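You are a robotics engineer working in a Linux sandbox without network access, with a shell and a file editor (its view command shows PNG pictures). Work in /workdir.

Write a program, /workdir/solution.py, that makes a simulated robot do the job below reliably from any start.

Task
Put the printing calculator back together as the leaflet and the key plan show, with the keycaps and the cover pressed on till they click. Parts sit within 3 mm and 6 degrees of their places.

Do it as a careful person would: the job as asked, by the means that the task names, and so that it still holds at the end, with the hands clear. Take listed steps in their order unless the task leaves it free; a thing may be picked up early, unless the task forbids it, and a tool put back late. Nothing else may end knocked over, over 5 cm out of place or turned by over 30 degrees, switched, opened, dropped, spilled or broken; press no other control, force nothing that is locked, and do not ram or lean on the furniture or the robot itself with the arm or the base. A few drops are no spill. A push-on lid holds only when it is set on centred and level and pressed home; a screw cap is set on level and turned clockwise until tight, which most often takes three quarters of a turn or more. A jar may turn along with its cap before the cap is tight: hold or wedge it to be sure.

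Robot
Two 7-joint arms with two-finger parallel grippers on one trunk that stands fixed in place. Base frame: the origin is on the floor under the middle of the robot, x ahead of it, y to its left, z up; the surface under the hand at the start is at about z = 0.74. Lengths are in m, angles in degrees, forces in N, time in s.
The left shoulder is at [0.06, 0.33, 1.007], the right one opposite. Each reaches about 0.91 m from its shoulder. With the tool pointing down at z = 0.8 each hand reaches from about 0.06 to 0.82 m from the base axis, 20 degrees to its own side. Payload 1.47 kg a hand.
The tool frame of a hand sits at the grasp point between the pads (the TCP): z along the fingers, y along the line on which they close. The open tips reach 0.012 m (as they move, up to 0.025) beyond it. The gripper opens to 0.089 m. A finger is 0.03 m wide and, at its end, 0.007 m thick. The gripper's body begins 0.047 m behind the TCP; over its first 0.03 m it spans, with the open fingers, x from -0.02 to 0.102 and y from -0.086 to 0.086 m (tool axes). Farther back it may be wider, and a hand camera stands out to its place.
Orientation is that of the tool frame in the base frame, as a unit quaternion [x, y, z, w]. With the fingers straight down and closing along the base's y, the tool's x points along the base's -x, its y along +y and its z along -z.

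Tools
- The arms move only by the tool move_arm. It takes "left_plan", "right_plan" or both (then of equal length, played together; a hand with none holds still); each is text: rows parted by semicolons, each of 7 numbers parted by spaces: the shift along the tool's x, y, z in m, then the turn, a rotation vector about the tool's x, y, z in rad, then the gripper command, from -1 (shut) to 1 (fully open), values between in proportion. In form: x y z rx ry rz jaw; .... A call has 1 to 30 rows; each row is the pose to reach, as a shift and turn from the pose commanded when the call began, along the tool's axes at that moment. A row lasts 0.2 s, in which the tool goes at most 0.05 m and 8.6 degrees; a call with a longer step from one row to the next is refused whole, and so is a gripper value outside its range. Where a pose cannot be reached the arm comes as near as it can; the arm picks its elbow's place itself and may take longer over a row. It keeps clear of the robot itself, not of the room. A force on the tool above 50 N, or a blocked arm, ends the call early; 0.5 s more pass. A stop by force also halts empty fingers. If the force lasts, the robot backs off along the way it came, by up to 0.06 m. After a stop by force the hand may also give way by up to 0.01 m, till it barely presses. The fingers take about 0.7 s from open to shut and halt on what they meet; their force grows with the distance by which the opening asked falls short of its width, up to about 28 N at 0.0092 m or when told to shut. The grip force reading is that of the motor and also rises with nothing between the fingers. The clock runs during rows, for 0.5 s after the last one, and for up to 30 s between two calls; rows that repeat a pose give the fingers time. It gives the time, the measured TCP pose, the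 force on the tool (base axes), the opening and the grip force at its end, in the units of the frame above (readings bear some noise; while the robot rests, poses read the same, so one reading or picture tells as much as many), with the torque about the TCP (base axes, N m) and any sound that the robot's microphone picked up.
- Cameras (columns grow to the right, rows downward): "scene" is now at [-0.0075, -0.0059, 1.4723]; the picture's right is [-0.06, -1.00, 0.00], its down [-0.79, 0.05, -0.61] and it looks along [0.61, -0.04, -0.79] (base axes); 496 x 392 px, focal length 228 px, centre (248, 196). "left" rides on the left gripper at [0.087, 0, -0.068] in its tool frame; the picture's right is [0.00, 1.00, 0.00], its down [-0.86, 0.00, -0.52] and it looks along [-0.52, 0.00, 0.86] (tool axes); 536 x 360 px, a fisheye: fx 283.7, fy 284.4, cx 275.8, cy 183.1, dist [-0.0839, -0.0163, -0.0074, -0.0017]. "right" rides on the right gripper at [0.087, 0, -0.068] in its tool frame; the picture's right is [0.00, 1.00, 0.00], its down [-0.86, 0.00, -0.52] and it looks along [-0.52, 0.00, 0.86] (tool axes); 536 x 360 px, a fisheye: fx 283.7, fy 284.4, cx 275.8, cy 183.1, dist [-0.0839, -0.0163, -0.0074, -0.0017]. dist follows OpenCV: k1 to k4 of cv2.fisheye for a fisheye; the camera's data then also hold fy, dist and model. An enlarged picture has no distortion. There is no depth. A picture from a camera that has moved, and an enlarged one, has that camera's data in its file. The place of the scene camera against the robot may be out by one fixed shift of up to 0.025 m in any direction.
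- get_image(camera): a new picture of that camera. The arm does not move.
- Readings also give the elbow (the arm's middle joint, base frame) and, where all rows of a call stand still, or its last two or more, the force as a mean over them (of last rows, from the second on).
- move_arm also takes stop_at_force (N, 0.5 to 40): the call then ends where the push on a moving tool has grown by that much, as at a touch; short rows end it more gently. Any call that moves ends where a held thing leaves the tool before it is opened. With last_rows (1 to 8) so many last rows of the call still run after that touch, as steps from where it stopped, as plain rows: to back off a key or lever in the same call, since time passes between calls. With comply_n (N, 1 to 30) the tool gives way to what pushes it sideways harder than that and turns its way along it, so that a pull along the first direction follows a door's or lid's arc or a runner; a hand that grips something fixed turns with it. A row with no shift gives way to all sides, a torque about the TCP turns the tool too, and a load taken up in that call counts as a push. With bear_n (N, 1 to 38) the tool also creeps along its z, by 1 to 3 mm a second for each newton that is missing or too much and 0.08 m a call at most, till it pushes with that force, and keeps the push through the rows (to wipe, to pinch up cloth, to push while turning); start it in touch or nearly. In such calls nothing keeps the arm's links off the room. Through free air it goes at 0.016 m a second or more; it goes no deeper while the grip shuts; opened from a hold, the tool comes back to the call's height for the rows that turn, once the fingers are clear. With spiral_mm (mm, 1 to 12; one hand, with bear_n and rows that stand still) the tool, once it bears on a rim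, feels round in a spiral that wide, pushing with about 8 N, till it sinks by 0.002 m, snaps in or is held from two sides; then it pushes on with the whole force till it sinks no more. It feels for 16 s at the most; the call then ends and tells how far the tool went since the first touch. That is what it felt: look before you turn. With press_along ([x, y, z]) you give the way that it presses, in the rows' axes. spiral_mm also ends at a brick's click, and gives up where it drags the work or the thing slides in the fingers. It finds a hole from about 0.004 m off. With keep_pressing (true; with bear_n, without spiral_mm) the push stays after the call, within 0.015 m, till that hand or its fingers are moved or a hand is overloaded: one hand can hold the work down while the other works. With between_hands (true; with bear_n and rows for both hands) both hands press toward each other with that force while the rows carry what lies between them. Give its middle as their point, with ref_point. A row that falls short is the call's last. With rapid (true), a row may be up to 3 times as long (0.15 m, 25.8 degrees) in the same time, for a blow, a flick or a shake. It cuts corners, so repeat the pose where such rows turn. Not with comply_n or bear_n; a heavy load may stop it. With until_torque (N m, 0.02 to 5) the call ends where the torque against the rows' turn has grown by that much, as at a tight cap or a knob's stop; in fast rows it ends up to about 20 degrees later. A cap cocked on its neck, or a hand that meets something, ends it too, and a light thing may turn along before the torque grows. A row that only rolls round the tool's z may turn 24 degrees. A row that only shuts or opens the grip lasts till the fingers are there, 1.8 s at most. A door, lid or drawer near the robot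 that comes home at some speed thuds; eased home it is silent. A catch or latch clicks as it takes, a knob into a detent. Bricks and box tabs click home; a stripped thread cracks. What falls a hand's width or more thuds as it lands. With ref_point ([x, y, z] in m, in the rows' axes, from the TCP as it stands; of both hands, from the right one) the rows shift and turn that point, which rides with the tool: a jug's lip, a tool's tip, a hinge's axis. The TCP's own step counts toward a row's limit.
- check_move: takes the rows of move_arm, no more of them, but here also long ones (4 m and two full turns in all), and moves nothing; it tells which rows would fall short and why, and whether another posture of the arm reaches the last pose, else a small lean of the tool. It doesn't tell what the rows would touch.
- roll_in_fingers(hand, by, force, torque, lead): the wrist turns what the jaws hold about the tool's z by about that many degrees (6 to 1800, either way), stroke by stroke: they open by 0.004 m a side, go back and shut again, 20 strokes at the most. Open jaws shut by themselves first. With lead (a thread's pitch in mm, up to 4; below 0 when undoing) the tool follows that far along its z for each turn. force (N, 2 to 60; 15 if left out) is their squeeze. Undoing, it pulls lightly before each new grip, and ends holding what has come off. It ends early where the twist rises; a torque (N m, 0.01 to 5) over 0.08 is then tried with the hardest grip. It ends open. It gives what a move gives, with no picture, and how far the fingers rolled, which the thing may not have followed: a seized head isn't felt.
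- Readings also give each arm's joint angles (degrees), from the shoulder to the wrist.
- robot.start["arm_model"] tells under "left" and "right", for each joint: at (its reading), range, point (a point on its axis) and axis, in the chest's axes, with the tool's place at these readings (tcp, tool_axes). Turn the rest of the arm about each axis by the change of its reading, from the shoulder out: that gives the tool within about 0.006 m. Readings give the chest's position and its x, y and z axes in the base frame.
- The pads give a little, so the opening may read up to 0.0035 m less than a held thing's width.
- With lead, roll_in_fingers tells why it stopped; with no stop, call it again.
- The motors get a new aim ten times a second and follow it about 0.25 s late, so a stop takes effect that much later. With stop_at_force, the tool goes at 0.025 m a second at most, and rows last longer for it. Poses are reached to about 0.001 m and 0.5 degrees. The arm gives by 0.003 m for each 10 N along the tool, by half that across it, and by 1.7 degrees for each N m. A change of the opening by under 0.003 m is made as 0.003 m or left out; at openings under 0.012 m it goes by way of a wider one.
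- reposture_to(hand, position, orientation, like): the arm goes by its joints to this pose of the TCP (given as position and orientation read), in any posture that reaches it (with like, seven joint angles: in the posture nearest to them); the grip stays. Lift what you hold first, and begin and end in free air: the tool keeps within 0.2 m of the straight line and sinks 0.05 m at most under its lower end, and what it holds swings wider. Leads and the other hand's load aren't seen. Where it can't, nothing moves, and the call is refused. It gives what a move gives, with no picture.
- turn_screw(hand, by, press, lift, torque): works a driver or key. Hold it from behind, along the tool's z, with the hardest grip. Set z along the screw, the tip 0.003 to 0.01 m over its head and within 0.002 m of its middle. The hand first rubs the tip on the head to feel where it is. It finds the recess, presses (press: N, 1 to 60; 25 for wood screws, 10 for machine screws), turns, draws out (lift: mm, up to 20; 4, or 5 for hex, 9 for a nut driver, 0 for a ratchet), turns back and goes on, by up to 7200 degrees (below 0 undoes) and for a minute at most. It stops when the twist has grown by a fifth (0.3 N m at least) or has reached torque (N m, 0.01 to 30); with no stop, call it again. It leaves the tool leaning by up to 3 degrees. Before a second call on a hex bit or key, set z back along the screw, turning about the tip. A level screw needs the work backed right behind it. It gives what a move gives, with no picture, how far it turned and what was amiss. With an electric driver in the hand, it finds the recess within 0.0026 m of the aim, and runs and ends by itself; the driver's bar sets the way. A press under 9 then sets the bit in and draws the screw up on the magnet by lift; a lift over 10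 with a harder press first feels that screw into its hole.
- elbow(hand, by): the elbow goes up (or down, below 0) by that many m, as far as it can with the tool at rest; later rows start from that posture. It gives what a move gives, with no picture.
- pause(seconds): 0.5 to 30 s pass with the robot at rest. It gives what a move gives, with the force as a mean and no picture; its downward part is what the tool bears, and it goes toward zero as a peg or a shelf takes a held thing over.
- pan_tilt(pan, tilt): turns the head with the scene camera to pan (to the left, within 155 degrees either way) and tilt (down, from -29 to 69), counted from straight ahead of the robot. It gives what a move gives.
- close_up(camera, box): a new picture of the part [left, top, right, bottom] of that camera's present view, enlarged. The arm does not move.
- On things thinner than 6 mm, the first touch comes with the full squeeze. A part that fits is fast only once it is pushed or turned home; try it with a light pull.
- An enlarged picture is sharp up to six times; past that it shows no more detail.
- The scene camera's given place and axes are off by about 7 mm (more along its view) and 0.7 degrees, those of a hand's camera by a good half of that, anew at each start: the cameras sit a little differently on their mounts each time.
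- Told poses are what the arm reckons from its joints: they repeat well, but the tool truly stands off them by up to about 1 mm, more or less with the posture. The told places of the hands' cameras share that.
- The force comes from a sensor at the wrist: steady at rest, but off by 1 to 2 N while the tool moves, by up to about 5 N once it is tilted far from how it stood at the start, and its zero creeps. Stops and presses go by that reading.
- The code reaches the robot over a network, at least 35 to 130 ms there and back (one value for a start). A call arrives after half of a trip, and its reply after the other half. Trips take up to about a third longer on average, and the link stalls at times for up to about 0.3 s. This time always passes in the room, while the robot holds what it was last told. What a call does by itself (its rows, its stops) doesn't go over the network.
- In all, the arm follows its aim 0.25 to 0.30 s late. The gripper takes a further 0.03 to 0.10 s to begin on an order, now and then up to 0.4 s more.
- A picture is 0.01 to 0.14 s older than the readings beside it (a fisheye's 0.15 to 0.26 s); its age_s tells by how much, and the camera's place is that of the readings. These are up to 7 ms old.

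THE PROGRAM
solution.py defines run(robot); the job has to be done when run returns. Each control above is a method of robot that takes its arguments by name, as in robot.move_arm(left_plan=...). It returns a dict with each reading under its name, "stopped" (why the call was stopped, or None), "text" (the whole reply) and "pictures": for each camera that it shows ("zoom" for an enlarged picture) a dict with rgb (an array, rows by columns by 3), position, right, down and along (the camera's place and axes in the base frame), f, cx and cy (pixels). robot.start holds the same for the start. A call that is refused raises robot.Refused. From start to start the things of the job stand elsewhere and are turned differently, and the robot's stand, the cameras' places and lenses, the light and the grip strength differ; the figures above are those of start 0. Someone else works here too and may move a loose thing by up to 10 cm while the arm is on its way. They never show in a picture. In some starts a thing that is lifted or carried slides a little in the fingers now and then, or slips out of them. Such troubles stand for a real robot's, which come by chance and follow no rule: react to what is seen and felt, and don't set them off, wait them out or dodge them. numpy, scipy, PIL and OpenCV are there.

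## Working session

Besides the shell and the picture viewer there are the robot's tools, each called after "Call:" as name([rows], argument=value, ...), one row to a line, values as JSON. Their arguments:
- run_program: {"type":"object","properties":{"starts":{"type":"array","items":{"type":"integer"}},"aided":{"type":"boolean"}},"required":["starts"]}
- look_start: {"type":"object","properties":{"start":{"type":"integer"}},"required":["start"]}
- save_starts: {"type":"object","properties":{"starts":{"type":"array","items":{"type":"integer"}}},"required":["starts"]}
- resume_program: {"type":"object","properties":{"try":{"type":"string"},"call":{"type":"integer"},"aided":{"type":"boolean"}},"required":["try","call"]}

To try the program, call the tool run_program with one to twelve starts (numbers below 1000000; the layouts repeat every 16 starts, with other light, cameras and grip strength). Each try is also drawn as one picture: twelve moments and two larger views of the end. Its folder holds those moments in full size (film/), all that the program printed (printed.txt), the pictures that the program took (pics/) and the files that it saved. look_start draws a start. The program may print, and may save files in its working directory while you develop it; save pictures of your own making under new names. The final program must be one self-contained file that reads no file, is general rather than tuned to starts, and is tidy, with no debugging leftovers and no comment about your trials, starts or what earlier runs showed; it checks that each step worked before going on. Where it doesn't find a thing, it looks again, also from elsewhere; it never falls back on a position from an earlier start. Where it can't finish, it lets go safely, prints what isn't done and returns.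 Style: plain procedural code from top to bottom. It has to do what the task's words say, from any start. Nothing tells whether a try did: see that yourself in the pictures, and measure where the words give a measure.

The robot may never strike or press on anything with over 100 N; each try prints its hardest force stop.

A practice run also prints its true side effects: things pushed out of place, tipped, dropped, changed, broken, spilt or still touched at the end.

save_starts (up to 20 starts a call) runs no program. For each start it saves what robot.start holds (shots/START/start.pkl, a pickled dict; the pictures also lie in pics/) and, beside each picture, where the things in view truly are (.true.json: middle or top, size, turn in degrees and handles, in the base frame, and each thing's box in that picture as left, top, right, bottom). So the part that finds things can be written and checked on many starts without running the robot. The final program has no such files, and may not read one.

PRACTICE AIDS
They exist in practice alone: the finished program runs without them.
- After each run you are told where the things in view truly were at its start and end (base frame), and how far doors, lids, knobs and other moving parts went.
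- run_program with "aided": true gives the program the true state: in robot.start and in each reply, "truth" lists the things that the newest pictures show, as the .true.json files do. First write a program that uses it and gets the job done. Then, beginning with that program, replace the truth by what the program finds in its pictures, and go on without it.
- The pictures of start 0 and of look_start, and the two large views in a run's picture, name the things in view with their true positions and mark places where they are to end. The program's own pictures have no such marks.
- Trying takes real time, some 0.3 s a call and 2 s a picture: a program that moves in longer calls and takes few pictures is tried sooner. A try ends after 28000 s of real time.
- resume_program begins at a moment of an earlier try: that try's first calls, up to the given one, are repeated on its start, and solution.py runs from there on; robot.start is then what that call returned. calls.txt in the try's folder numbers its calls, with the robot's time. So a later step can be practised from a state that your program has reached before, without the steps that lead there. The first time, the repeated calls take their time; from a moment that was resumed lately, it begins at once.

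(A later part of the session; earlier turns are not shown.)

Call:
run_program(starts=[140,141,142,143,144,145,148])

```text
start 140: the program ran to its end; ended at 1030 s after 746 calls; force stops 0; side effects: none; picture: runs/036_start140/film.png
truly, at the start (base frame, m): printing calculator middle [0.593, -0.074, 0.765], turned -91.0 degrees; platen roller middle [0.772, -0.051, 0.748], turned -92.0 degrees; ink cartridge middle [0.675, -0.261, 0.751], turned -43.0 degrees; tally roll middle [0.755, -0.237, 0.764], turned 131.0 degrees; number keycap middle [0.712, 0.228, 0.747], turned -179.0 degrees; number keycap middle [0.656, 0.216, 0.747], turned -51.0 degrees; number keycap middle [0.689, 0.044, 0.747], turned 46.0 degrees; number keycap middle [0.599, 0.23, 0.747], turned -154.0 degrees; number keycap middle [0.612, 0.156, 0.747], turned 156.0 degrees; number keycap middle [0.532, 0.128, 0.747], turned 2.0 degrees; number keycap middle [0.508, 0.067, 0.747], turned 3.0 degrees; number keycap middle [0.423, 0.288, 0.747], turned 25.0 degrees; number keycap middle [0.439, 0.125, 0.747], turned 151.0 degrees; number keycap middle [0.724, 0.091, 0.747], turned -101.0 degrees; number keycap middle [0.448, 0.078, 0.747], turned -68.0 degrees; number keycap middle [0.593, 0.062, 0.747], turned -126.0 degrees
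truly, at the end (base frame, m): printing calculator middle [0.593, -0.074, 0.765], turned -91.0 degrees; ink cartridge middle [0.624, -0.118, 0.781], turned 90.0 degrees; tally roll middle [0.685, -0.051, 0.794], turned -91.0 degrees; number keycap middle [0.546, -0.042, 0.78], turned -91.0 degrees; number keycap middle [0.492, -0.041, 0.78], turned -91.0 degrees; number keycap middle [0.519, -0.015, 0.78], turned -91.0 degrees; number keycap middle [0.573, -0.042, 0.78], turned -91.0 degrees; number keycap middle [0.518, -0.069, 0.78], turned -90.0 degrees; number keycap middle [0.573, -0.015, 0.78], turned -93.0 degrees; number keycap middle [0.491, -0.068, 0.78], turned -91.0 degrees; number keycap middle [0.546, -0.015, 0.78], turned -93.0 degrees; number keycap middle [0.572, -0.069, 0.78], turned -91.0 degrees; number keycap middle [0.519, -0.042, 0.78], turned -89.0 degrees; number keycap middle [0.492, -0.014, 0.78], turned -90.0 degrees; number keycap middle [0.545, -0.069, 0.78], turned -90.0 degrees; printer cover middle [0.624, -0.074, 0.785], turned -91.0 degrees
All parts are in their seats.

start 141: the program ran to its end; ended at 1054 s after 801 calls; force stops 0; side effects: none; picture: runs/036_start141/film.png
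truly, at the start (base frame, m): printing calculator middle [0.455, -0.059, 0.765], turned 70.0 degrees; platen roller middle [0.35, -0.253, 0.748], turned 10.0 degrees; ink cartridge middle [0.679, -0.246, 0.751], turned -86.0 degrees; tally roll middle [0.428, -0.529, 0.764], turned 160.0 degrees; number keycap middle [0.381, 0.198, 0.747], turned -160.0 degrees; number keycap middle [0.427, 0.15, 0.747], turned -47.0 degrees; number keycap middle [0.558, 0.087, 0.747], turned 179.0 degrees; number keycap middle [0.334, 0.228, 0.747], turned 0.0 degrees; number keycap middle [0.461, 0.198, 0.747], turned -120.0 degrees; number keycap middle [0.663, -0.027, 0.747], turned -14.0 degrees; number keycap middle [0.326, 0.147, 0.747], turned -90.0 degrees; number keycap middle [0.502, 0.185, 0.747], turned -136.0 degrees; number keycap middle [0.626, 0.233, 0.747], turned -141.0 degrees; number keycap middle [0.459, 0.111, 0.747], turned 106.0 degrees; number keycap middle [0.561, 0.155, 0.747], turned 79.0 degrees; number keycap middle [0.55, 0.222, 0.747], turned -67.0 degrees
truly, at the end (base frame, m): printing calculator middle [0.455, -0.059, 0.765], turned 70.0 degrees; platen roller middle [0.418, -0.07, 0.784], turned 70.0 degrees; ink cartridge middle [0.44, -0.008, 0.781], turned -109.0 degrees; tally roll middle [0.359, -0.051, 0.794], turned -110.0 degrees; number keycap middle [0.49, -0.105, 0.78], turned 70.0 degrees; number keycap middle [0.541, -0.123, 0.78], turned 68.0 degrees; number keycap middle [0.506, -0.139, 0.78], turned 70.0 degrees; number keycap middle [0.465, -0.096, 0.78], turned 70.0 degrees; number keycap middle [0.524, -0.088, 0.78], turned 70.0 degrees; number keycap middle [0.455, -0.121, 0.78], turned 70.0 degrees; number keycap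 middle [0.55, -0.097, 0.78], turned 70.0 degrees; number keycap middle [0.481, -0.13, 0.78], turned 71.0 degrees; number keycap middle [0.474, -0.07, 0.78], turned 70.0 degrees; number keycap middle [0.515, -0.114, 0.78], turned 70.0 degrees; number keycap middle [0.532, -0.148, 0.78], turned 71.0 degrees; number keycap middle [0.499, -0.079, 0.78], turned 70.0 degrees
All parts are in their seats.

start 142: the program ran to its end; ended at 1187 s after 868 calls; force stops 0; side effects: none; picture: runs/036_start142/film.png
truly, at the start (base frame, m): printing calculator middle [0.581, -0.058, 0.765], turned -94.0 degrees; platen roller middle [0.58, -0.289, 0.752], turned -154.0 degrees; ink cartridge middle [0.435, -0.205, 0.751], turned 2.0 degrees; tally roll middle [0.712, -0.214, 0.764], turned 13.0 degrees; number keycap middle [0.462, 0.312, 0.747], turned -147.0 degrees; number keycap middle [0.682, 0.343, 0.747], turned -103.0 degrees; number keycap middle [0.478, 0.086, 0.747], turned 37.0 degrees; number keycap middle [0.701, 0.218, 0.747], turned -169.0 degrees; number keycap middle [0.596, 0.067, 0.747], turned 24.0 degrees; number keycap middle [0.464, 0.161, 0.747], turned 168.0 degrees; number keycap middle [0.642, 0.197, 0.747], turned 12.0 degrees; number keycap middle [0.565, 0.281, 0.747], turned -33.0 degrees; number keycap middle [0.612, 0.246, 0.747], turned -145.0 degrees; number keycap middle [0.597, 0.131, 0.747], turned 175.0 degrees; number keycap middle [0.518, 0.262, 0.747], turned 75.0 degrees; number keycap middle [0.522, 0.131, 0.747], turned -160.0 degrees
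truly, at the end (base frame, m): printing calculator middle [0.581, -0.058, 0.765], turned -94.0 degrees; platen roller middle [0.613, -0.035, 0.784], turned -95.0 degrees; ink cartridge middle [0.609, -0.104, 0.781], turned 86.0 degrees; tally roll middle [0.675, -0.041, 0.794], turned 86.0 degrees; number keycap middle [0.535, -0.024, 0.78], turned -94.0 degrees; number keycap middle [0.481, -0.02, 0.78], turned -94.0 degrees; number keycap middle [0.51, 0.005, 0.78], turned -92.0 degrees; number keycap middle [0.562, -0.026, 0.78], turned -94.0 degrees; number keycap middle [0.506, -0.049, 0.78], turned -94.0 degrees; number keycap middle [0.564, 0.001, 0.78], turned -93.0 degrees; number keycap middle [0.479, -0.047, 0.78], turned -94.0 degrees; number keycap middle [0.537, 0.003, 0.78], turned -94.0 degrees; number keycap middle [0.56, -0.053, 0.78], turned -94.0 degrees; number keycap middle [0.508, -0.022, 0.78], turned -94.0 degrees; number keycap middle [0.483, 0.007, 0.78], turned -95.0 degrees; number keycap middle [0.533, -0.051, 0.78], turned -94.0 degrees
All parts are in their seats.

start 143: the program ran to its end; ended at 907 s after 687 calls; force stops 0; side effects: none; picture: runs/036_start143/film.png
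truly, at the start (base frame, m): printing calculator middle [0.54, 0.064, 0.765], turned -176.0 degrees; platen roller middle [0.72, -0.095, 0.748], turned -156.0 degrees; ink cartridge middle [0.43, -0.149, 0.751], turned -91.0 degrees; tally roll middle [0.457, -0.247, 0.764], turned 102.0 degrees; number keycap middle [0.695, 0.003, 0.747], turned -65.0 degrees; number keycap middle [0.413, 0.185, 0.747], turned 150.0 degrees; number keycap middle [0.733, 0.232, 0.747], turned -129.0 degrees; number keycap middle [0.658, 0.354, 0.747], turned 160.0 degrees; number keycap middle [0.74, 0.302, 0.747], turned 170.0 degrees; number keycap middle [0.497, 0.333, 0.747], turned 156.0 degrees; number keycap middle [0.678, 0.206, 0.747], turned 128.0 degrees; number keycap middle [0.457, 0.271, 0.747], turned 106.0 degrees; number keycap middle [0.408, 0.0, 0.747], turned -107.0 degrees; number keycap middle [0.5, 0.261, 0.747], turned -89.0 degrees; number keycap middle [0.747, 0.138, 0.747], turned 134.0 degrees; number keycap middle [0.645, 0.277, 0.747], turned 26.0 degrees
truly, at the end (base frame, m): printing calculator middle [0.54, 0.064, 0.765], turned -176.0 degrees; platen roller middle [0.568, 0.035, 0.784], turned -175.0 degrees; ink cartridge middle [0.499, 0.03, 0.781], turned -175.0 degrees; tally roll middle [0.571, -0.027, 0.794], turned -176.0 degrees; number keycap middle [0.568, 0.115, 0.78], turned -176.0 degrees; number keycap middle [0.563, 0.168, 0.78], turned -176.0 degrees; number keycap middle [0.592, 0.144, 0.78], turned -178.0 degrees; number keycap middle [0.57, 0.088, 0.78], turned -176.0 degrees; number keycap middle [0.539, 0.139, 0.78], turned -176.0 degrees; number keycap middle [0.597, 0.09, 0.78], turned -176.0 degrees; number keycap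 middle [0.537, 0.166, 0.78], turned -176.0 degrees; number keycap middle [0.595, 0.117, 0.78], turned -175.0 degrees; number keycap middle [0.543, 0.086, 0.78], turned -175.0 degrees; number keycap middle [0.566, 0.141, 0.78], turned -176.0 degrees; number keycap middle [0.59, 0.17, 0.78], turned -177.0 degrees; number keycap middle [0.541, 0.112, 0.78], turned -176.0 degrees
All parts are in their seats.

start 144: the program ran to its end; ended at 964 s after 725 calls; force stops 0; side effects: none; picture: runs/036_start144/film.png
truly, at the start (base frame, m): printing calculator middle [0.545, 0.0, 0.765], turned -90.0 degrees; platen roller middle [0.523, -0.156, 0.751], turned 69.0 degrees; ink cartridge middle [0.618, -0.264, 0.751], turned 113.0 degrees; tally roll middle [0.467, -0.415, 0.764], turned 0.0 degrees; number keycap middle [0.457, 0.298, 0.747], turned -180.0 degrees; number keycap middle [0.551, 0.42, 0.747], turned -39.0 degrees; number keycap middle [0.43, 0.252, 0.747], turned 34.0 degrees; number keycap middle [0.518, 0.298, 0.747], turned 9.0 degrees; number keycap middle [0.408, 0.169, 0.747], turned -5.0 degrees; number keycap middle [0.595, 0.123, 0.747], turned 92.0 degrees; number keycap middle [0.438, 0.211, 0.747], turned 115.0 degrees; number keycap middle [0.385, 0.076, 0.747], turned -138.0 degrees; number keycap middle [0.713, 0.088, 0.747], turned -178.0 degrees; number keycap middle [0.535, 0.245, 0.747], turned 59.0 degrees; number keycap middle [0.646, 0.147, 0.747], turned -52.0 degrees; number keycap middle [0.57, 0.197, 0.747], turned -78.0 degrees
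truly, at the end (base frame, m): printing calculator middle [0.545, 0.0, 0.765], turned -90.0 degrees; platen roller middle [0.576, 0.026, 0.784], turned 90.0 degrees; ink cartridge middle [0.576, -0.044, 0.781], turned -90.0 degrees; tally roll middle [0.638, 0.024, 0.794], turned 90.0 degrees; number keycap middle [0.497, 0.031, 0.78], turned -88.0 degrees; number keycap middle [0.443, 0.031, 0.78], turned -90.0 degrees; number keycap middle [0.47, 0.058, 0.78], turned -91.0 degrees; number keycap middle [0.524, 0.031, 0.78], turned -90.0 degrees; number keycap middle [0.47, 0.004, 0.78], turned -90.0 degrees; number keycap middle [0.524, 0.058, 0.78], turned -90.0 degrees; number keycap middle [0.443, 0.004, 0.78], turned -90.0 degrees; number keycap middle [0.497, 0.058, 0.78], turned -90.0 degrees; number keycap middle [0.524, 0.004, 0.78], turned -90.0 degrees; number keycap middle [0.47, 0.031, 0.78], turned -90.0 degrees; number keycap middle [0.443, 0.058, 0.78], turned -90.0 degrees; number keycap middle [0.497, 0.004, 0.78], turned -90.0 degrees
All parts are in their seats.

start 145: the program ran to its end; ended at 299 s after 215 calls; force stops 0; side effects: none; picture: runs/036_start145/film.png
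truly, at the start (base frame, m): printing calculator middle [0.594, -0.117, 0.765], turned -92.0 degrees; platen roller middle [0.46, -0.278, 0.748], turned 48.0 degrees; ink cartridge middle [0.724, -0.261, 0.751], turned -169.0 degrees; tally roll middle [0.504, -0.488, 0.764], turned 156.0 degrees; number keycap middle [0.704, 0.012, 0.747], turned -15.0 degrees; number keycap middle [0.513, 0.071, 0.747], turned -88.0 degrees; number keycap middle [0.654, 0.326, 0.747], turned 57.0 degrees; number keycap middle [0.567, 0.074, 0.747], turned 33.0 degrees; number keycap middle [0.583, 0.228, 0.747], turned -75.0 degrees; number keycap middle [0.431, -0.079, 0.747], turned 34.0 degrees; number keycap middle [0.648, 0.033, 0.747], turned 87.0 degrees; number keycap middle [0.684, 0.109, 0.747], turned -71.0 degrees; number keycap middle [0.57, 0.119, 0.747], turned -123.0 degrees; number keycap middle [0.621, 0.276, 0.747], turned 169.0 degrees; number keycap middle [0.682, 0.174, 0.747], turned -45.0 degrees; number keycap middle [0.552, 0.164, 0.747], turned -156.0 degrees
truly, at the end (base frame, m): printing calculator middle [0.594, -0.117, 0.765], turned -92.0 degrees; platen roller middle [0.46, -0.278, 0.748], turned 48.0 degrees; ink cartridge middle [0.724, -0.261, 0.751], turned -169.0 degrees; tally roll middle [0.504, -0.488, 0.764], turned 156.0 degrees; number keycap middle [0.704, 0.012, 0.747], turned -15.0 degrees; number keycap middle [0.513, 0.071, 0.747], turned -88.0 degrees; number keycap middle [0.654, 0.326, 0.747], turned 57.0 degrees; number keycap middle [0.567, 0.074, 0.747], turned 33.0 degrees; number keycap middle [0.583, 0.228, 0.747], turned -75.0 degrees; number keycap middle [0.431, -0.079, 0.747], turned 34.0 degrees; number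 keycap middle [0.648, 0.033, 0.747], turned 87.0 degrees; number keycap middle [0.684, 0.109, 0.747], turned -71.0 degrees; number keycap middle [0.57, 0.119, 0.747], turned -123.0 degrees; number keycap middle [0.621, 0.276, 0.747], turned 169.0 degrees; number keycap middle [0.682, 0.174, 0.747], turned -45.0 degrees; number keycap middle [0.552, 0.164, 0.747], turned -156.0 degrees
Not fitted: platen, cartridge, cover, roll, 7, 8, 9, 4, 5, 6, 1, 2, 3, 0, 00, .

start 148: the program ran to its end; ended at 1001 s after 766 calls; force stops 0; side effects: none; picture: runs/036_start148/film.png
truly, at the start (base frame, m): printing calculator middle [0.697, -0.073, 0.765], turned -89.0 degrees; platen roller middle [0.843, -0.266, 0.748], turned -59.0 degrees; ink cartridge middle [0.569, -0.207, 0.751], turned -154.0 degrees; tally roll middle [0.535, -0.294, 0.764], turned -19.0 degrees; number keycap middle [0.61, 0.164, 0.747], turned 162.0 degrees; number keycap middle [0.773, 0.072, 0.747], turned 70.0 degrees; number keycap middle [0.617, 0.108, 0.747], turned 87.0 degrees; number keycap middle [0.768, 0.295, 0.747], turned -78.0 degrees; number keycap middle [0.678, 0.351, 0.747], turned 67.0 degrees; number keycap middle [0.533, 0.047, 0.747], turned -6.0 degrees; number keycap middle [0.527, -0.007, 0.747], turned 19.0 degrees; number keycap middle [0.866, 0.111, 0.747], turned -114.0 degrees; number keycap middle [0.687, 0.082, 0.747], turned -103.0 degrees; number keycap middle [0.671, 0.146, 0.747], turned 57.0 degrees; number keycap middle [0.624, 0.22, 0.747], turned 170.0 degrees; number keycap middle [0.706, 0.302, 0.747], turned 132.0 degrees
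truly, at the end (base frame, m): printing calculator middle [0.697, -0.073, 0.765], turned -89.0 degrees; platen roller middle [0.728, -0.047, 0.784], turned 90.0 degrees; ink cartridge middle [0.728, -0.116, 0.781], turned -89.0 degrees; tally roll middle [0.79, -0.047, 0.794], turned -89.0 degrees; number keycap middle [0.649, -0.042, 0.78], turned -89.0 degrees; number keycap middle [0.595, -0.043, 0.78], turned -89.0 degrees; number keycap middle [0.621, -0.015, 0.78], turned -90.0 degrees; number keycap middle [0.676, -0.042, 0.78], turned -89.0 degrees; number keycap middle [0.622, -0.069, 0.78], turned -89.0 degrees; number keycap middle [0.675, -0.015, 0.78], turned -89.0 degrees; number keycap middle [0.595, -0.07, 0.78], turned -89.0 degrees; number keycap middle [0.648, -0.015, 0.78], turned -89.0 degrees; number keycap middle [0.676, -0.069, 0.78], turned -89.0 degrees; number keycap middle [0.622, -0.042, 0.78], turned -89.0 degrees; number keycap middle [0.594, -0.016, 0.78], turned -90.0 degrees; number keycap middle [0.649, -0.069, 0.78], turned -89.0 degrees
All parts are in their seats.
```

```bash
cd /workdir; ls; ls runs | tail -20; wc -l src/*.py solution.py; cmp solution.py old/final2.py && echo same
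```

```text
build.sh
dev
old
pics
runs
shots
solution.py
src
start0
tmp
034_start127
034_start128
034_start129
035_start130
035_start131
035_start132
035_start133
035_start134
035_start135
035_start136
035_start137
035_start138
035_start139
036_start140
036_start141
036_start142
036_start143
036_start144
036_start145
036_start148
    75 src/a_geo.py
    97 src/b_arm.py
    77 src/c_cam.py
   227 src/d_models.py
   267 src/e_see.py
   116 src/f_room.py
   233 src/g_plan.py
    71 src/h_survey.py
   318 src/i_look.py
   255 src/j_hands.py
   232 src/k_run.py
  1922 solution.py
  3890 total
same
```

```bash
cd /workdir; cat src/i_look.py; cat src/k_run.py
```

```text
# ---------------------------------------------------------------- looking with the hand cameras

# The sides from which a hand looks at a place: its lean away from the shoulder and the angle of its last joint.
SIDES = ((0.6, 0), (0.3, 100), (0.3, -100), (0, 0))


def lookout(job, hand, target, distance, lean, spin):
    """The tool pose from which the hand's camera has the target in its middle; None if the arm can't get there."""
    outward = unit(np.r_[(target - job.shoulder[hand])[:2], 0])
    tool = shift(*target)
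    for _ in range(3):
        tool = tool_at(job, hand, tool[:3, 3], DOWN + lean * outward, spin)
        tool = shift(*target - apply(tool @ job.seat[hand], (0, 0, distance))) @ tool
    clear = job.map is None or room(job, tool, FULL_GAP, obstacles(job)) > 15
    return tool if clear and within_reach(job, hand, tool) else None


def calculator_view(job, hand):
    view = close_up(job, hand, apply(job.calculator, block(-110, 110, -145, 145, 30, 30)))
    view.colours = colour_maps(view.image)
    return view


def measure_calculator(job, hand, blocks=()):
    """Refines the calculator's pose from where the hand is; tells whether it stands about where it was."""
    view = close_up(job, hand, apply(job.calculator, block(-80, 80, -120, 58, 30, 45)))
    for start in sorted(product((0, -4, 4), repeat=3), key=norm):
        pose, share = fit_calculator(job, view, job.calculator @ shift(*start), NEARBY, (4, 2, 1, 0.6, 0.4), blocks)
        if share > 0.45 or not any(start): P("   calc share %.2f" % share, "change", six(inv(job.calculator) @ pose), *[start][:any(start)])  # DBG
        if not any(start): snap("calc", view, pose)  # DBG
        if share > 0.45:
            job.calculator = pose
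            return True
    return False


def calibrate(job, hand):
    """Works out how the hand's camera sits on its mount from views of the calculator; tells whether they agree."""
    target = apply(job.calculator, (0, -25, 35))
    tools = [lookout(job, hand, target, distance, lean, spin)
             for spin, distance, lean in product(range(-120, 121, 30), (205, 330), (0.15, 0.55, 1.0))]
    tools = [tool for tool in tools if tool is not None]
    chosen = [0] if tools else []
    while 0 < len(chosen) < min(6, len(tools)):
        chosen.append(np.argmax([min(np.dot(apart(tool, tools[i]), (0.4, 1)) for i in chosen) for tool in tools]))
    sightings = []
    for i in sorted(chosen):
        if go(job, hand, tools[i], FULL_GAP):
            view = calculator_view(job, hand)
            pose = find_calculator(job, view, places_near(job.calculator[:2, 3], 50, 5))
            if pose is not None:
                job.calculator = pose
                sightings.append((view.told, inv(view.pose) @ pose))
    if len(sightings) < 3:
        return False

    def misfits(guess):
        standing = on_table(*guess[6:9]) @ shift(z=guess[9])
        seen = [untwist(inv(standing) @ told @ twist(guess[:6]) @ pose) / (0.6, 0.6, 0.6, 0.2, 0.2, 0.15)
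                for told, pose in sightings]
        return np.r_[np.ravel(seen), guess[:6] / (5, 5, 9, 0.5, 0.5, 0.5), guess[9] / 0.2]

    solution = least_squares(misfits, np.r_[np.zeros(6), job.calculator[:2, 3], heading(job.calculator), 0])
    P("calibrated", hand, len(tools), len(sightings), solution.x, abs(solution.fun).max(), solution.fun[:-7].reshape(-1, 6).std(0))  # DBG
    if abs(solution.fun).max() > 6:
        return False
    job.mount[hand], job.calculator = twist(solution.x[:6]), on_table(*solution.x[6:9])
    return True


def calibrate_scene(job, before):
    """Shifts the scene camera's place till it shows the calculator where the hands have found it.

    It must still stand where that camera showed it before.
    """
    picture_table(job, 0)
    view = calculator_view(job, "scene")
    seen = find_calculator(job, view, places_near(job.calculator[:2, 3], 60, 5))
    P("scene sees", seen is not None and (six(seen), six(before)))  # DBG
    if seen is None or apart(seen, job.calculator)[1] > 3 or norm((seen - before)[:2, 3]) > 15:
        return False
    job.mount["scene"] = inv(view.told) @ job.calculator @ inv(seen) @ view.pose
    P("scene mount", six(job.mount["scene"]))  # DBG
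    return True


def lookalikes(name, pose):
    """The poses to try for a guess: the cover may be turned in any of the ways that leave its outline the same."""
    return [pose @ flip for flip in FLIPS] if name == "cover" else [pose]


def fit_on_table(job, view, name, guess, within):
    """The pose of a part on the table or the rest near the guess, and the share of its outlines that shows."""
    kind = kind_of(name)
    view.colours = colour_maps(view.image)
    found = spot([view], name, places_near(guess[:2, 3], within, kind.grain))
    P("   spotted", found and found[0][0])  # DBG
    nearby = list(product((0, -10, 10), (0, 180)) if name == "cover" else product([0], (0, 90)))
    upright = [pose @ shift(y=y) @ turn("z", yaw) for score, pose in found if score > 0.25 for y, yaw in nearby]
    fallen = [pose @ shift(z=(size_in(name, fall) - kind.size)[2] / 2) @ fall
              for pose, fall in product(upright, kind.falls)]
    groups = [(lookalikes(name, guess), 0.7, 0.3, 0.03), (upright, 0.7, 0.3, 0), (fallen, 0.7, 0.3, -0.05),
              ([guess] + upright, 8, 12, -0.08)]
    reaches = (3 * kind.grain, 1.5 * kind.grain, 1.5, 0.8, 0.5)
    best, best_share, best_score = guess, 0, 0
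    for starts, height, tilt, bonus in groups:
        for start in starts if best_score < 1 + bonus else ():
            up = abs(start[2, :3]).round()
            sigma = leeway(name, np.where(up, height, 8), np.where(up, 10, tilt))
            pose, share = fit([view], start, kind.edges, sigma, reaches, obstacles(job))
            score = share + bonus - doubt([view], name, pose)
            if score > best_score:
                best, best_share, best_score = pose, share, score
    return best, best_share


def fit_anywhere(job, views, name, guess, within):
    """The same for a part that may lie on anything and at any tilt; a single view can only refine the guess."""
    kind, blocks = kind_of(name), obstacles(job)
    body, *marks = kind.edges
    starts, on_deck = lookalikes(name, guess), TABLE + DECK + kind.size[2] / 2
    if len(views) > 1:
        for view in views:
            view.colours = clutter_maps(job, view, name)
        places = places_near(guess[:2, 3], within, kind.grain)
        leads = [pose for score, pose in spot(views, name, places, range(0, 64, 4)) if score > 0.25]
        reaches = (9, 6, 4, 3)
        if name == "cover":
            leads.append(shift(*guess[:3, 3]) @ turn("z", heading(guess)))
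            reaches = (18, 12, 8, 5, 3)
        rough = [edge(body.points, PURPLER if name == "cartridge" else None)] + marks * (name != "cartridge")
        starts += [fit(views, pose @ way, rough, leeway(name, 8, 30), reaches, blocks)[0]
                   for pose, way in product(leads, kind.turns)]
        starts += [shift(z=on_deck - pose[2, 3]) @ pose @ shift(y=y) @ turn("z", yaw)
                   for pose, y, yaw in product(leads + [guess], range(-12, 13, 4), (0, -8, 8)) if kind.round]
    best, best_share, best_score = guess, 0, 0
    for start in starts:
        sigma = leeway(name, 8, 10) if len(views) > 1 else leeway(name, 2, 3)
        pose, share = fit(views, start, [edge(body.points)] + marks, sigma, FINE, blocks)
        score = share + 0.1 * (kind.round and abs(pose[2, 3] - on_deck) < 1.5) - doubt(views, name, pose)
        buried = np.mean(distances(apply(pose, core_of(name)), blocks) == 0) > (0.25 if kind.round else 0.6)
        if score > best_score and not buried and all(apart(pose, other)[0] > 10 for other in known_parts(job).values()):
            best, best_share, best_score = pose, share, score
    return best, best_share


def identify_cap(job, views, name, pose, guess):
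    """The name and the full pose of the cap whose outline fits this pose, and whether its legend shows.

    What the views leave open is taken from the guess. A cap that has fallen over counts as the next missing one
    till it is upright again; the name is None if this may be no cap at all.
    """
    likeness, key, pose = max((read_key(view, pose) for view in views), key=lambda reading: reading[0])
    P("   read", key, "%.2f" % likeness, "facing", np.array([facing(view, pose) for view in views]))  # DBG
    on_side = abs(pose[2, 2]) < 0.7
    legible = likeness + 0.2 * (key == name) + 0.12 * on_side > 0.85
    if legible and key in STEMS and pose[2, 2] > 0.7:
        return key, pose, True
    if not (legible and key in STEMS):
        overs = (0,) if legible else (0, 180)
        pose = nearest([pose @ turn("z", yaw) @ turn("x", over) for yaw in range(0, 360, 90) for over in overs], guess)
    distance, angle = apart(pose, guess)
    if legible or name in STEMS and distance < 10 and angle < 20 or len(views) > 1 and on_side:
        return name if name in STEMS else next(key for key in missing(job) if key in STEMS), pose, likeness > 0.85
    return None, pose, False


def locate(job, views, name, guess, within):
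    """Notes the loose part of this kind that the views show near the guess; gives its own name, or None.

    From several views together it is also found where it lies on something.
    """
    if len(views) > 1 or aloft(name, guess):
        pose, share = fit_anywhere(job, views, name, guess, within)
    else:
        pose, share = fit_on_table(job, views[0], name, guess, within)
    P("   located", name, len(views), "share %.2f" % share, six(pose), "off", (pose - guess)[:3, 3], "up", pose[2, :3])  # DBG
    for view in views: snap("locate " + name, view, pose, guess)  # DBG
    legible = False
    if kind_of(name) is KINDS["cap"]:
        name, pose, legible = identify_cap(job, views, name, pose, guess)
    elif not kind_of(name).round and top_unseen(views, pose):
        pose = nearest([pose @ flip for flip in FLIPS if top_unseen(views, pose @ flip)], guess)
    enough = {"cover": 0.65, "platen": 0.57 if aloft("platen", pose) else 0.52}.get(name, 0.45 if legible else 0.6)
    if name is None or name in job.fitted or share < enough:
        return None
    job.loose[name] = pose
    return name


def part_view(job, hand, name, guess, within):
    span = norm(kind_of(name).size[:2]) / 2 + within + 25
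    return close_up(job, hand, block(-span, span, -span, span, 0, 0) + guess[:3, 3])


def look_again(job, hand, name):
    """Finds a known part anew from where the hand is; tells whether it is still there."""
    guess = job.last_seen[name] = job.loose.pop(name)
    return locate(job, [part_view(job, hand, name, guess, 8)], name, guess, 8) == name


def look_down_on(job, point, side=SIDES[0]):
    """Brings a hand's camera over the point, unless one is there already; gives that hand, or None."""
    hands = sorted(HANDS, key=lambda hand: norm((point - job.shoulder[hand])[:2]))
    for hand in hands if side == SIDES[0] else ():
        camera = job.aim[hand] @ job.seat[hand]
        aside = apply(inv(camera), point)
        if norm((camera[:3, 3] - point)[:2]) < 90 and 170 < aside[2] < 260 and norm(aside[:2]) < 80:
            return hand
    for lean, hand in product(sorted((0, 0.25, 0.55, 0.8, 1.1), key=lambda lean: abs(lean - side[0])), hands):
        tool = lookout(job, hand, point, max(215, job.tallest + 155), lean, side[1])
        if tool is not None and go(job, hand, tool, FULL_GAP):
            return hand
    return None


def inspect(job, name, guess):
    """Notes the part that lies near the guess, if it shows from one side or else from all sides together.

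    One side doesn't tell how much a fallen cover leans.
    """
    views = []
    for side in SIDES:
        hand = look_down_on(job, guess[:3, 3], side)
        if hand:
            view, before = part_view(job, hand, name, guess, 20), job.calculator
            if aloft(name, guess):
                measure_calculator(job, hand, [(guess, box(kind_of(name).size))])
            elif locate(job, [view], name, guess, 20):
                if name != "cover" or not tumbled(name, job.loose[name]):
                    return
                guess = job.loose.pop(name)
            for earlier_view in views:
                earlier_view.pose = job.calculator @ inv(before) @ earlier_view.pose
            views.append(view)
    if len(views) > 1:
        locate(job, views, name, guess, 20)


def missing(job):
    return [name for name in SEATS if name not in job.fitted and name not in job.loose]


def missing_kinds(job):
    kinds = ["cap" if name in STEMS else name for name in missing(job)]
    return [kind for kind in ("cover", "roll", "cartridge", "platen", "cap") if kind in kinds]


def survey(job):
    """Brings the map and the places of the loose parts up to date; tells whether the calculator was found."""
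    top = map_table(job, 0) or map_table(job, 15) or map_table(job, -15)
    if not top:
        return False
    known, job.loose = job.loose, {}
    leads = []
    for name, pose in leads_in(top, top.islands, missing_kinds(job)):
        same = [other for other in known if kind_of(other) is kind_of(name) and norm((known[other] - pose)[:2, 3]) < 7
                and (name == "cap" or abs((heading(known[other]) - heading(pose) + 90) % 180 - 90) < 15)]
        if same:
            job.loose[same[0]] = known.pop(same[0])
        else:
            leads.append((name, pose))
    leads += known.items()
    P("survey: kept", list(job.loose), "leads", [(n, p[:2, 3].round().tolist()) for n, p in leads])  # DBG
    snap_map(job, top)  # DBG
    here = np.array([300, -600])
    while leads:
        name, pose = leads.pop(np.argmin([norm(pose[:2, 3] - here) + 500 * (pose[1, 3] > 0) for _, pose in leads]))
        here = pose[:2, 3]
        if name in missing(job) + missing_kinds(job):
            inspect(job, name, pose)
    job.map.to_boards = distance_map(top.boards & ~grown(covered(top, loose_blocks(job)), 6))
    return True


def look_back(job):
    """Looks for the missing parts where they last lay."""
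    for name in job.last_seen:
        if name in missing(job):
            inspect(job, name, job.last_seen[name])


def search_calculator(job):
    """Looks on top of the calculator, from side after side, till no part is missing."""
    for side in SIDES:
        hand = missing(job) and look_down_on(job, apply(job.calculator, (0, 0, 40)), side)
        if hand:
            view = calculator_view(job, hand)
            for kind in missing_kinds(job):
                view.colours = clutter_maps(job, view, kind)
                places = apply(job.calculator, lattice(CASE * (1, 1, 0), KINDS[kind].grain))[::2, :2]
                leads = spot([view], kind, places, (35,), most=5)
                P("   on calculator", kind, [(round(s, 2), apply(inv(job.calculator), p[:3, 3]).round().tolist()) for s, p in leads])  # DBG
                snap("search", view, job.calculator)  # DBG
                for score, pose in leads:
                    if score > 0.4 and kind in missing_kinds(job):
                        inspect(job, kind, pose)


def sweep(job):
    """Goes over the table with the hand cameras, from behind the calculator on, till no part is missing."""
    places = grid(range(320, 900, 180), range(-630, 631, 180), TABLE)
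    places = places[shows(job.map, job.map.to_edge, places) > 0]
    for place in sorted(places, key=lambda place: norm(place - job.calculator[:3, 3] - (150, 0, 0))):
        hand = missing(job) and look_down_on(job, place + (0, 0, 40))
        if hand:
            view = close_up(job, hand, block(-170, 170, -170, 170, 0, 0) + place)
            top = top_view([view], place[:2] - 170, place[:2] + 170)
            bare = shows(job.map, np.minimum(job.map.to_edge, job.map.to_boards), top.ground) > 0
            known = calculator_blocks(job) + loose_blocks(job) + view.gripper
            leads = leads_in(top, top.seen & bare & ~covered(top, known), missing_kinds(job))
            P("   sweep", place, [(n, p[:2, 3].round().tolist()) for n, p in leads])  # DBG
            snap("sweep", view, shift(*place))  # DBG
            for kind, pose in leads:
                if kind in missing_kinds(job):
                    inspect(job, kind, pose)


# ---------------------------------------------------------------- the job

ATTEMPTS = 10
HANDY_SEAT = 700


def begin(robot):
    job = SimpleNamespace(robot=robot, reading=robot.start, heard="", gap={}, aim={}, shoulder={}, seat={},
                          mount={camera: np.eye(4) for camera in HANDS + ("scene",)},
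                          lens=dict(robot.start["pictures"]), map=None, calculator=np.eye(4), rest=None,
                          loose={}, last_seen={}, tallest=0, fitted=[], failed=[], silent=set())
    chest = np.array(robot.start["chest position"])
    for hand in HANDS:
        job.gap[hand] = FULL_GAP
        job.aim[hand] = tool_pose(job, hand)
        job.seat[hand] = inv(job.aim[hand]) @ camera_pose(job.lens[hand])
        job.shoulder[hand] = (chest + robot.start["arm_model"][hand]["point"][0]) * 1000
    return job


def get_ready(job):
    """Finds the calculator, calibrates the cameras on it and finds the parts."""
    for pan in (0, 0, 15, -15):
        if map_table(job, pan):
            before = job.calculator
            if all(calibrate(job, hand) for hand in HANDS) and calibrate_scene(job, before) and survey(job):
                sweep(job)
                return True
    return False


def seat_distance(job):
    """How far the farthest seat is from the nearer shoulder."""
    return max(min(norm((job.calculator @ seat)[:2, 3] - job.shoulder[hand][:2]) for hand in HANDS)
               for seat in SEATS.values())


def near(job, blocks, distance):
    """The loose parts within this distance of the blocks, the nearest first."""
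    gaps = {name: distances(apply(pose, lattice(box(kind_of(name).size), 10)), blocks).min()
            for name, pose in job.loose.items()}
    return sorted((name for name in gaps if gaps[name] < distance), key=gaps.get)


def make_room(job, name, goal=None):
    """Moves away one of the parts that lie close to this one, or to its goal; tells whether it did."""
    size, poses = kind_of(name).size, [pose for pose in (job.loose[name], goal) if pose is not None]
    for other in near(job, [(pose, box(size)) for pose in poses], 55):
        way = other != name and way_aside(job, other, [(pose, box(size + 100)) for pose in poses])
        if way:
            return carry(job, way)
    return False


def lay_aside(job, name, keep_clear=()):
    """Takes a part to a free place, or a neighbour if that is in the way; tells whether the part has gone there."""
    way = way_aside(job, name, keep_clear) if name in job.loose else None
    if name in job.loose and not way:
        make_room(job, name)
    return carry(job, way)


def best_lane(job):
    """Where the calculator can be drawn nearer with the fewest parts in its way: the pull and the blocks swept."""
    lanes = []
    for aside in (0, 0.4, -0.4, 0.8, -0.8, 1.5, -1.5):
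        pull = np.array([-1, aside, 0]) * max(seat_distance(job) - HANDY_SEAT, 60)
        swept = [(shift(*pull * part) @ job.calculator, CASE) for part in np.linspace(0.2, 1, 5)]
        from_rest = [distances(apply(pose, lattice(corners, 10)), swept).min() for pose, corners in rest_blocks(job)]
        from_edge = shows(job.map, job.map.to_edge, apply(swept[-1][0], CASE * (1, 1, 0)))
        if min(from_rest, default=np.inf) > 10 and from_edge.min() > 15:
            lanes.append((len(near(job, swept, 22)) + 5 * abs(aside), pull, swept))
    return lanes and min(lanes, key=lambda lane: lane[0])[1:]


def draw_near(job, pull, swept):
    """Clears the lane and pulls the calculator along it by its cartridge holder or a fork."""
    P("draw near", pull, near(job, swept, 22))  # DBG
    if not all(lay_aside(job, name, swept) for name in near(job, swept, 22)):
        return
    way = min((plan(job, name, job.calculator @ at, job.calculator @ at) for name, at in HANDLES.items()), key=cost_of)
    if not (way and go(job, way.hand, shift(z=HOVER) @ way.start @ way.grip.pose, way.grip.gap)
            and measure_calculator(job, way.hand)):
        return
    way.start = job.calculator @ HANDLES[way.name]
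    if grasp(job, way):
        follow(job, way.hand, [shift(*pull) @ job.aim[way.hand]], pace=5, stop_at_force=20)
        tell(job, way.hand, "   pulled by " + way.name)  # DBG
        follow(job, way.hand, [tool_pose(job, way.hand)])
        let_go(job, way.hand)


def supposing(job, **changes):
    return SimpleNamespace(**{**vars(job), **changes})


def grip_cost(job, name, pose, fitted):
    """How hard it would be to hold the part in this pose, with just these parts on the calculator and none about."""
    return cost_of(plan(supposing(job, fitted=fitted, loose={}), name, pose, pose))


def earlier(name):
    return list(SEATS)[:list(SEATS).index(name)]


def too_far(job):
    """Whether the calculator stands so far off that a seat, or a part that lies behind it, is hard to get at."""
    drawn = supposing(job, calculator=shift(-200) @ job.calculator)
    return (any(grip_cost(job, name, job.calculator @ shift(z=kind_of(name).free) @ seat, earlier(name)) > 10
                for name, seat in SEATS.items() if seat_distance(job) > HANDY_SEAT)
            or any(grip_cost(drawn, name, pose, []) < np.inf == grip_cost(job, name, pose, [])
                   for name, pose in job.loose.items() if pose[0, 3] > max(job.calculator[0, 3], HANDY_SEAT)))


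def hemmed_in(job, name):
    """Whether the parts that go on the calculator before this one would keep the fingers from it."""
    return grip_cost(job, name, job.loose[name], earlier(name)) > grip_cost(job, name, job.loose[name], []) + 3


def prepare(job):
    """Brings the calculator within reach, and takes away the parts that lie too close to it."""
    for _ in range(ATTEMPTS):
        lane = too_far(job) and best_lane(job)
        if lane:
            draw_near(job, *lane)
        elif all(lay_aside(job, name) for name in [name for name in job.loose if hemmed_in(job, name)]):
            return
        survey(job)


def way_to_better(job, name, present):
    """A way to lay the part where going on to its seat costs clearly less than at present."""
    def onward(place):
        cost = cost_of(way_to_seat(job, name, place))
        return cost if cost < present - 3 else np.inf

    if tumbled(name, job.loose[name]):
        return aloft(name, job.loose[name]) and way_out(job, name) or way_upright(job, name)
    return way_aside(job, name, onward=onward)


def choose_way(job, name):
    """The way to the seat, after the part or others have been laid better where that is needed."""
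    for _ in range(6):
        pose = job.loose[name]
        direct = None if tumbled(name, pose) else way_to_seat(job, name, pose)
        aside = None if cost_of(direct) < 7 else way_to_better(job, name, cost_of(direct))
        if cost_of(direct) >= 7: P("   direct", cost_of(direct), "aside", cost_of(aside), "tumbled", tumbled(name, pose))  # DBG
        if direct and not aside:
            return direct
        aside = aside or way_out(job, name)
        if aside:
            moved = carry(job, aside)
        else:
            wished = way_to_better(supposing(job, loose={name: pose}), name, np.inf)
            moved = make_room(job, name, wished and wished.goal) or nudge(job, name)
        if not moved:
            break
    return None


def press_home(job, name):
    """Presses a part in its seat till it clicks, if it is one that does; tells whether it is home."""
    job.silent.discard(name)
    if not kind_of(name).clicks or press(job, name) or survey(job) and press(job, name):
        return True
    job.silent.add(name)
    return sits_right(job, name, pressed=True)


def fit_part(job, name):
    """Takes the part to its seat, presses it home if it is to click, and checks it; tells whether it is done."""
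    job.heard = ""
    for attempt in range(ATTEMPTS):
        P("=====", name, attempt, job.reading["time"])  # DBG
        if (attempt or name not in job.loose) and not survey(job):
            continue
        for search in (look_back, search_calculator, sweep):
            if name not in job.loose:
                search(job)
        if name not in job.loose:
            return False
        if in_seat(job, name, job.loose[name], pressed=False):
            del job.loose[name]
            if press_home(job, name):
                return True
            continue
        way = choose_way(job, name)
        if not way:
            continue
        if pick(job, way):
            if not put_on(job, way):
                put_down(job, way, way.start)
            elif sits_right(job, name, pressed=False) and press_home(job, name):
                return True
        P("   FAILED", name)  # DBG
        job.failed.append((way.hand, id(way.grip)))
    return False


def assemble(job):
    """Fits the parts in their order, and looks at the end whether those in sight are all still in their seats."""
    for _ in range(2):
        for name in SEATS:
            if name not in job.fitted:
                if not fit_part(job, name):
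                    return
                job.fitted.append(name)
        P("===== final check", job.reading["time"])  # DBG
        job.fitted = [name for name in SEATS if name in ("platen", "cartridge") or sits_right(job, name, pressed=True)]
        if len(job.fitted) == len(SEATS):
            return


def run(robot):
    job = begin(robot)
    try:
        if get_ready(job):
            P("loose", {n: p[:3, 3].round().tolist() + [round(heading(p))] for n, p in job.loose.items()})  # DBG
            save(job)  # DBG
            prepare(job)
            assemble(job)
    except robot.Refused as refusal:
        print("The robot refused a move:", refusal)
    for hand in HANDS:
        if job.gap[hand] == 0 and finger_gap(job, hand) > 1:
            let_go_here(job, hand)
        park(job, hand)
    undone = [name for name in SEATS if name not in job.fitted]
    print("Not fitted: " + ", ".join(undone) if undone else "All parts are in their seats.")
    if job.silent:
        print("No click heard from: " + ", ".join(sorted(job.silent)))
```

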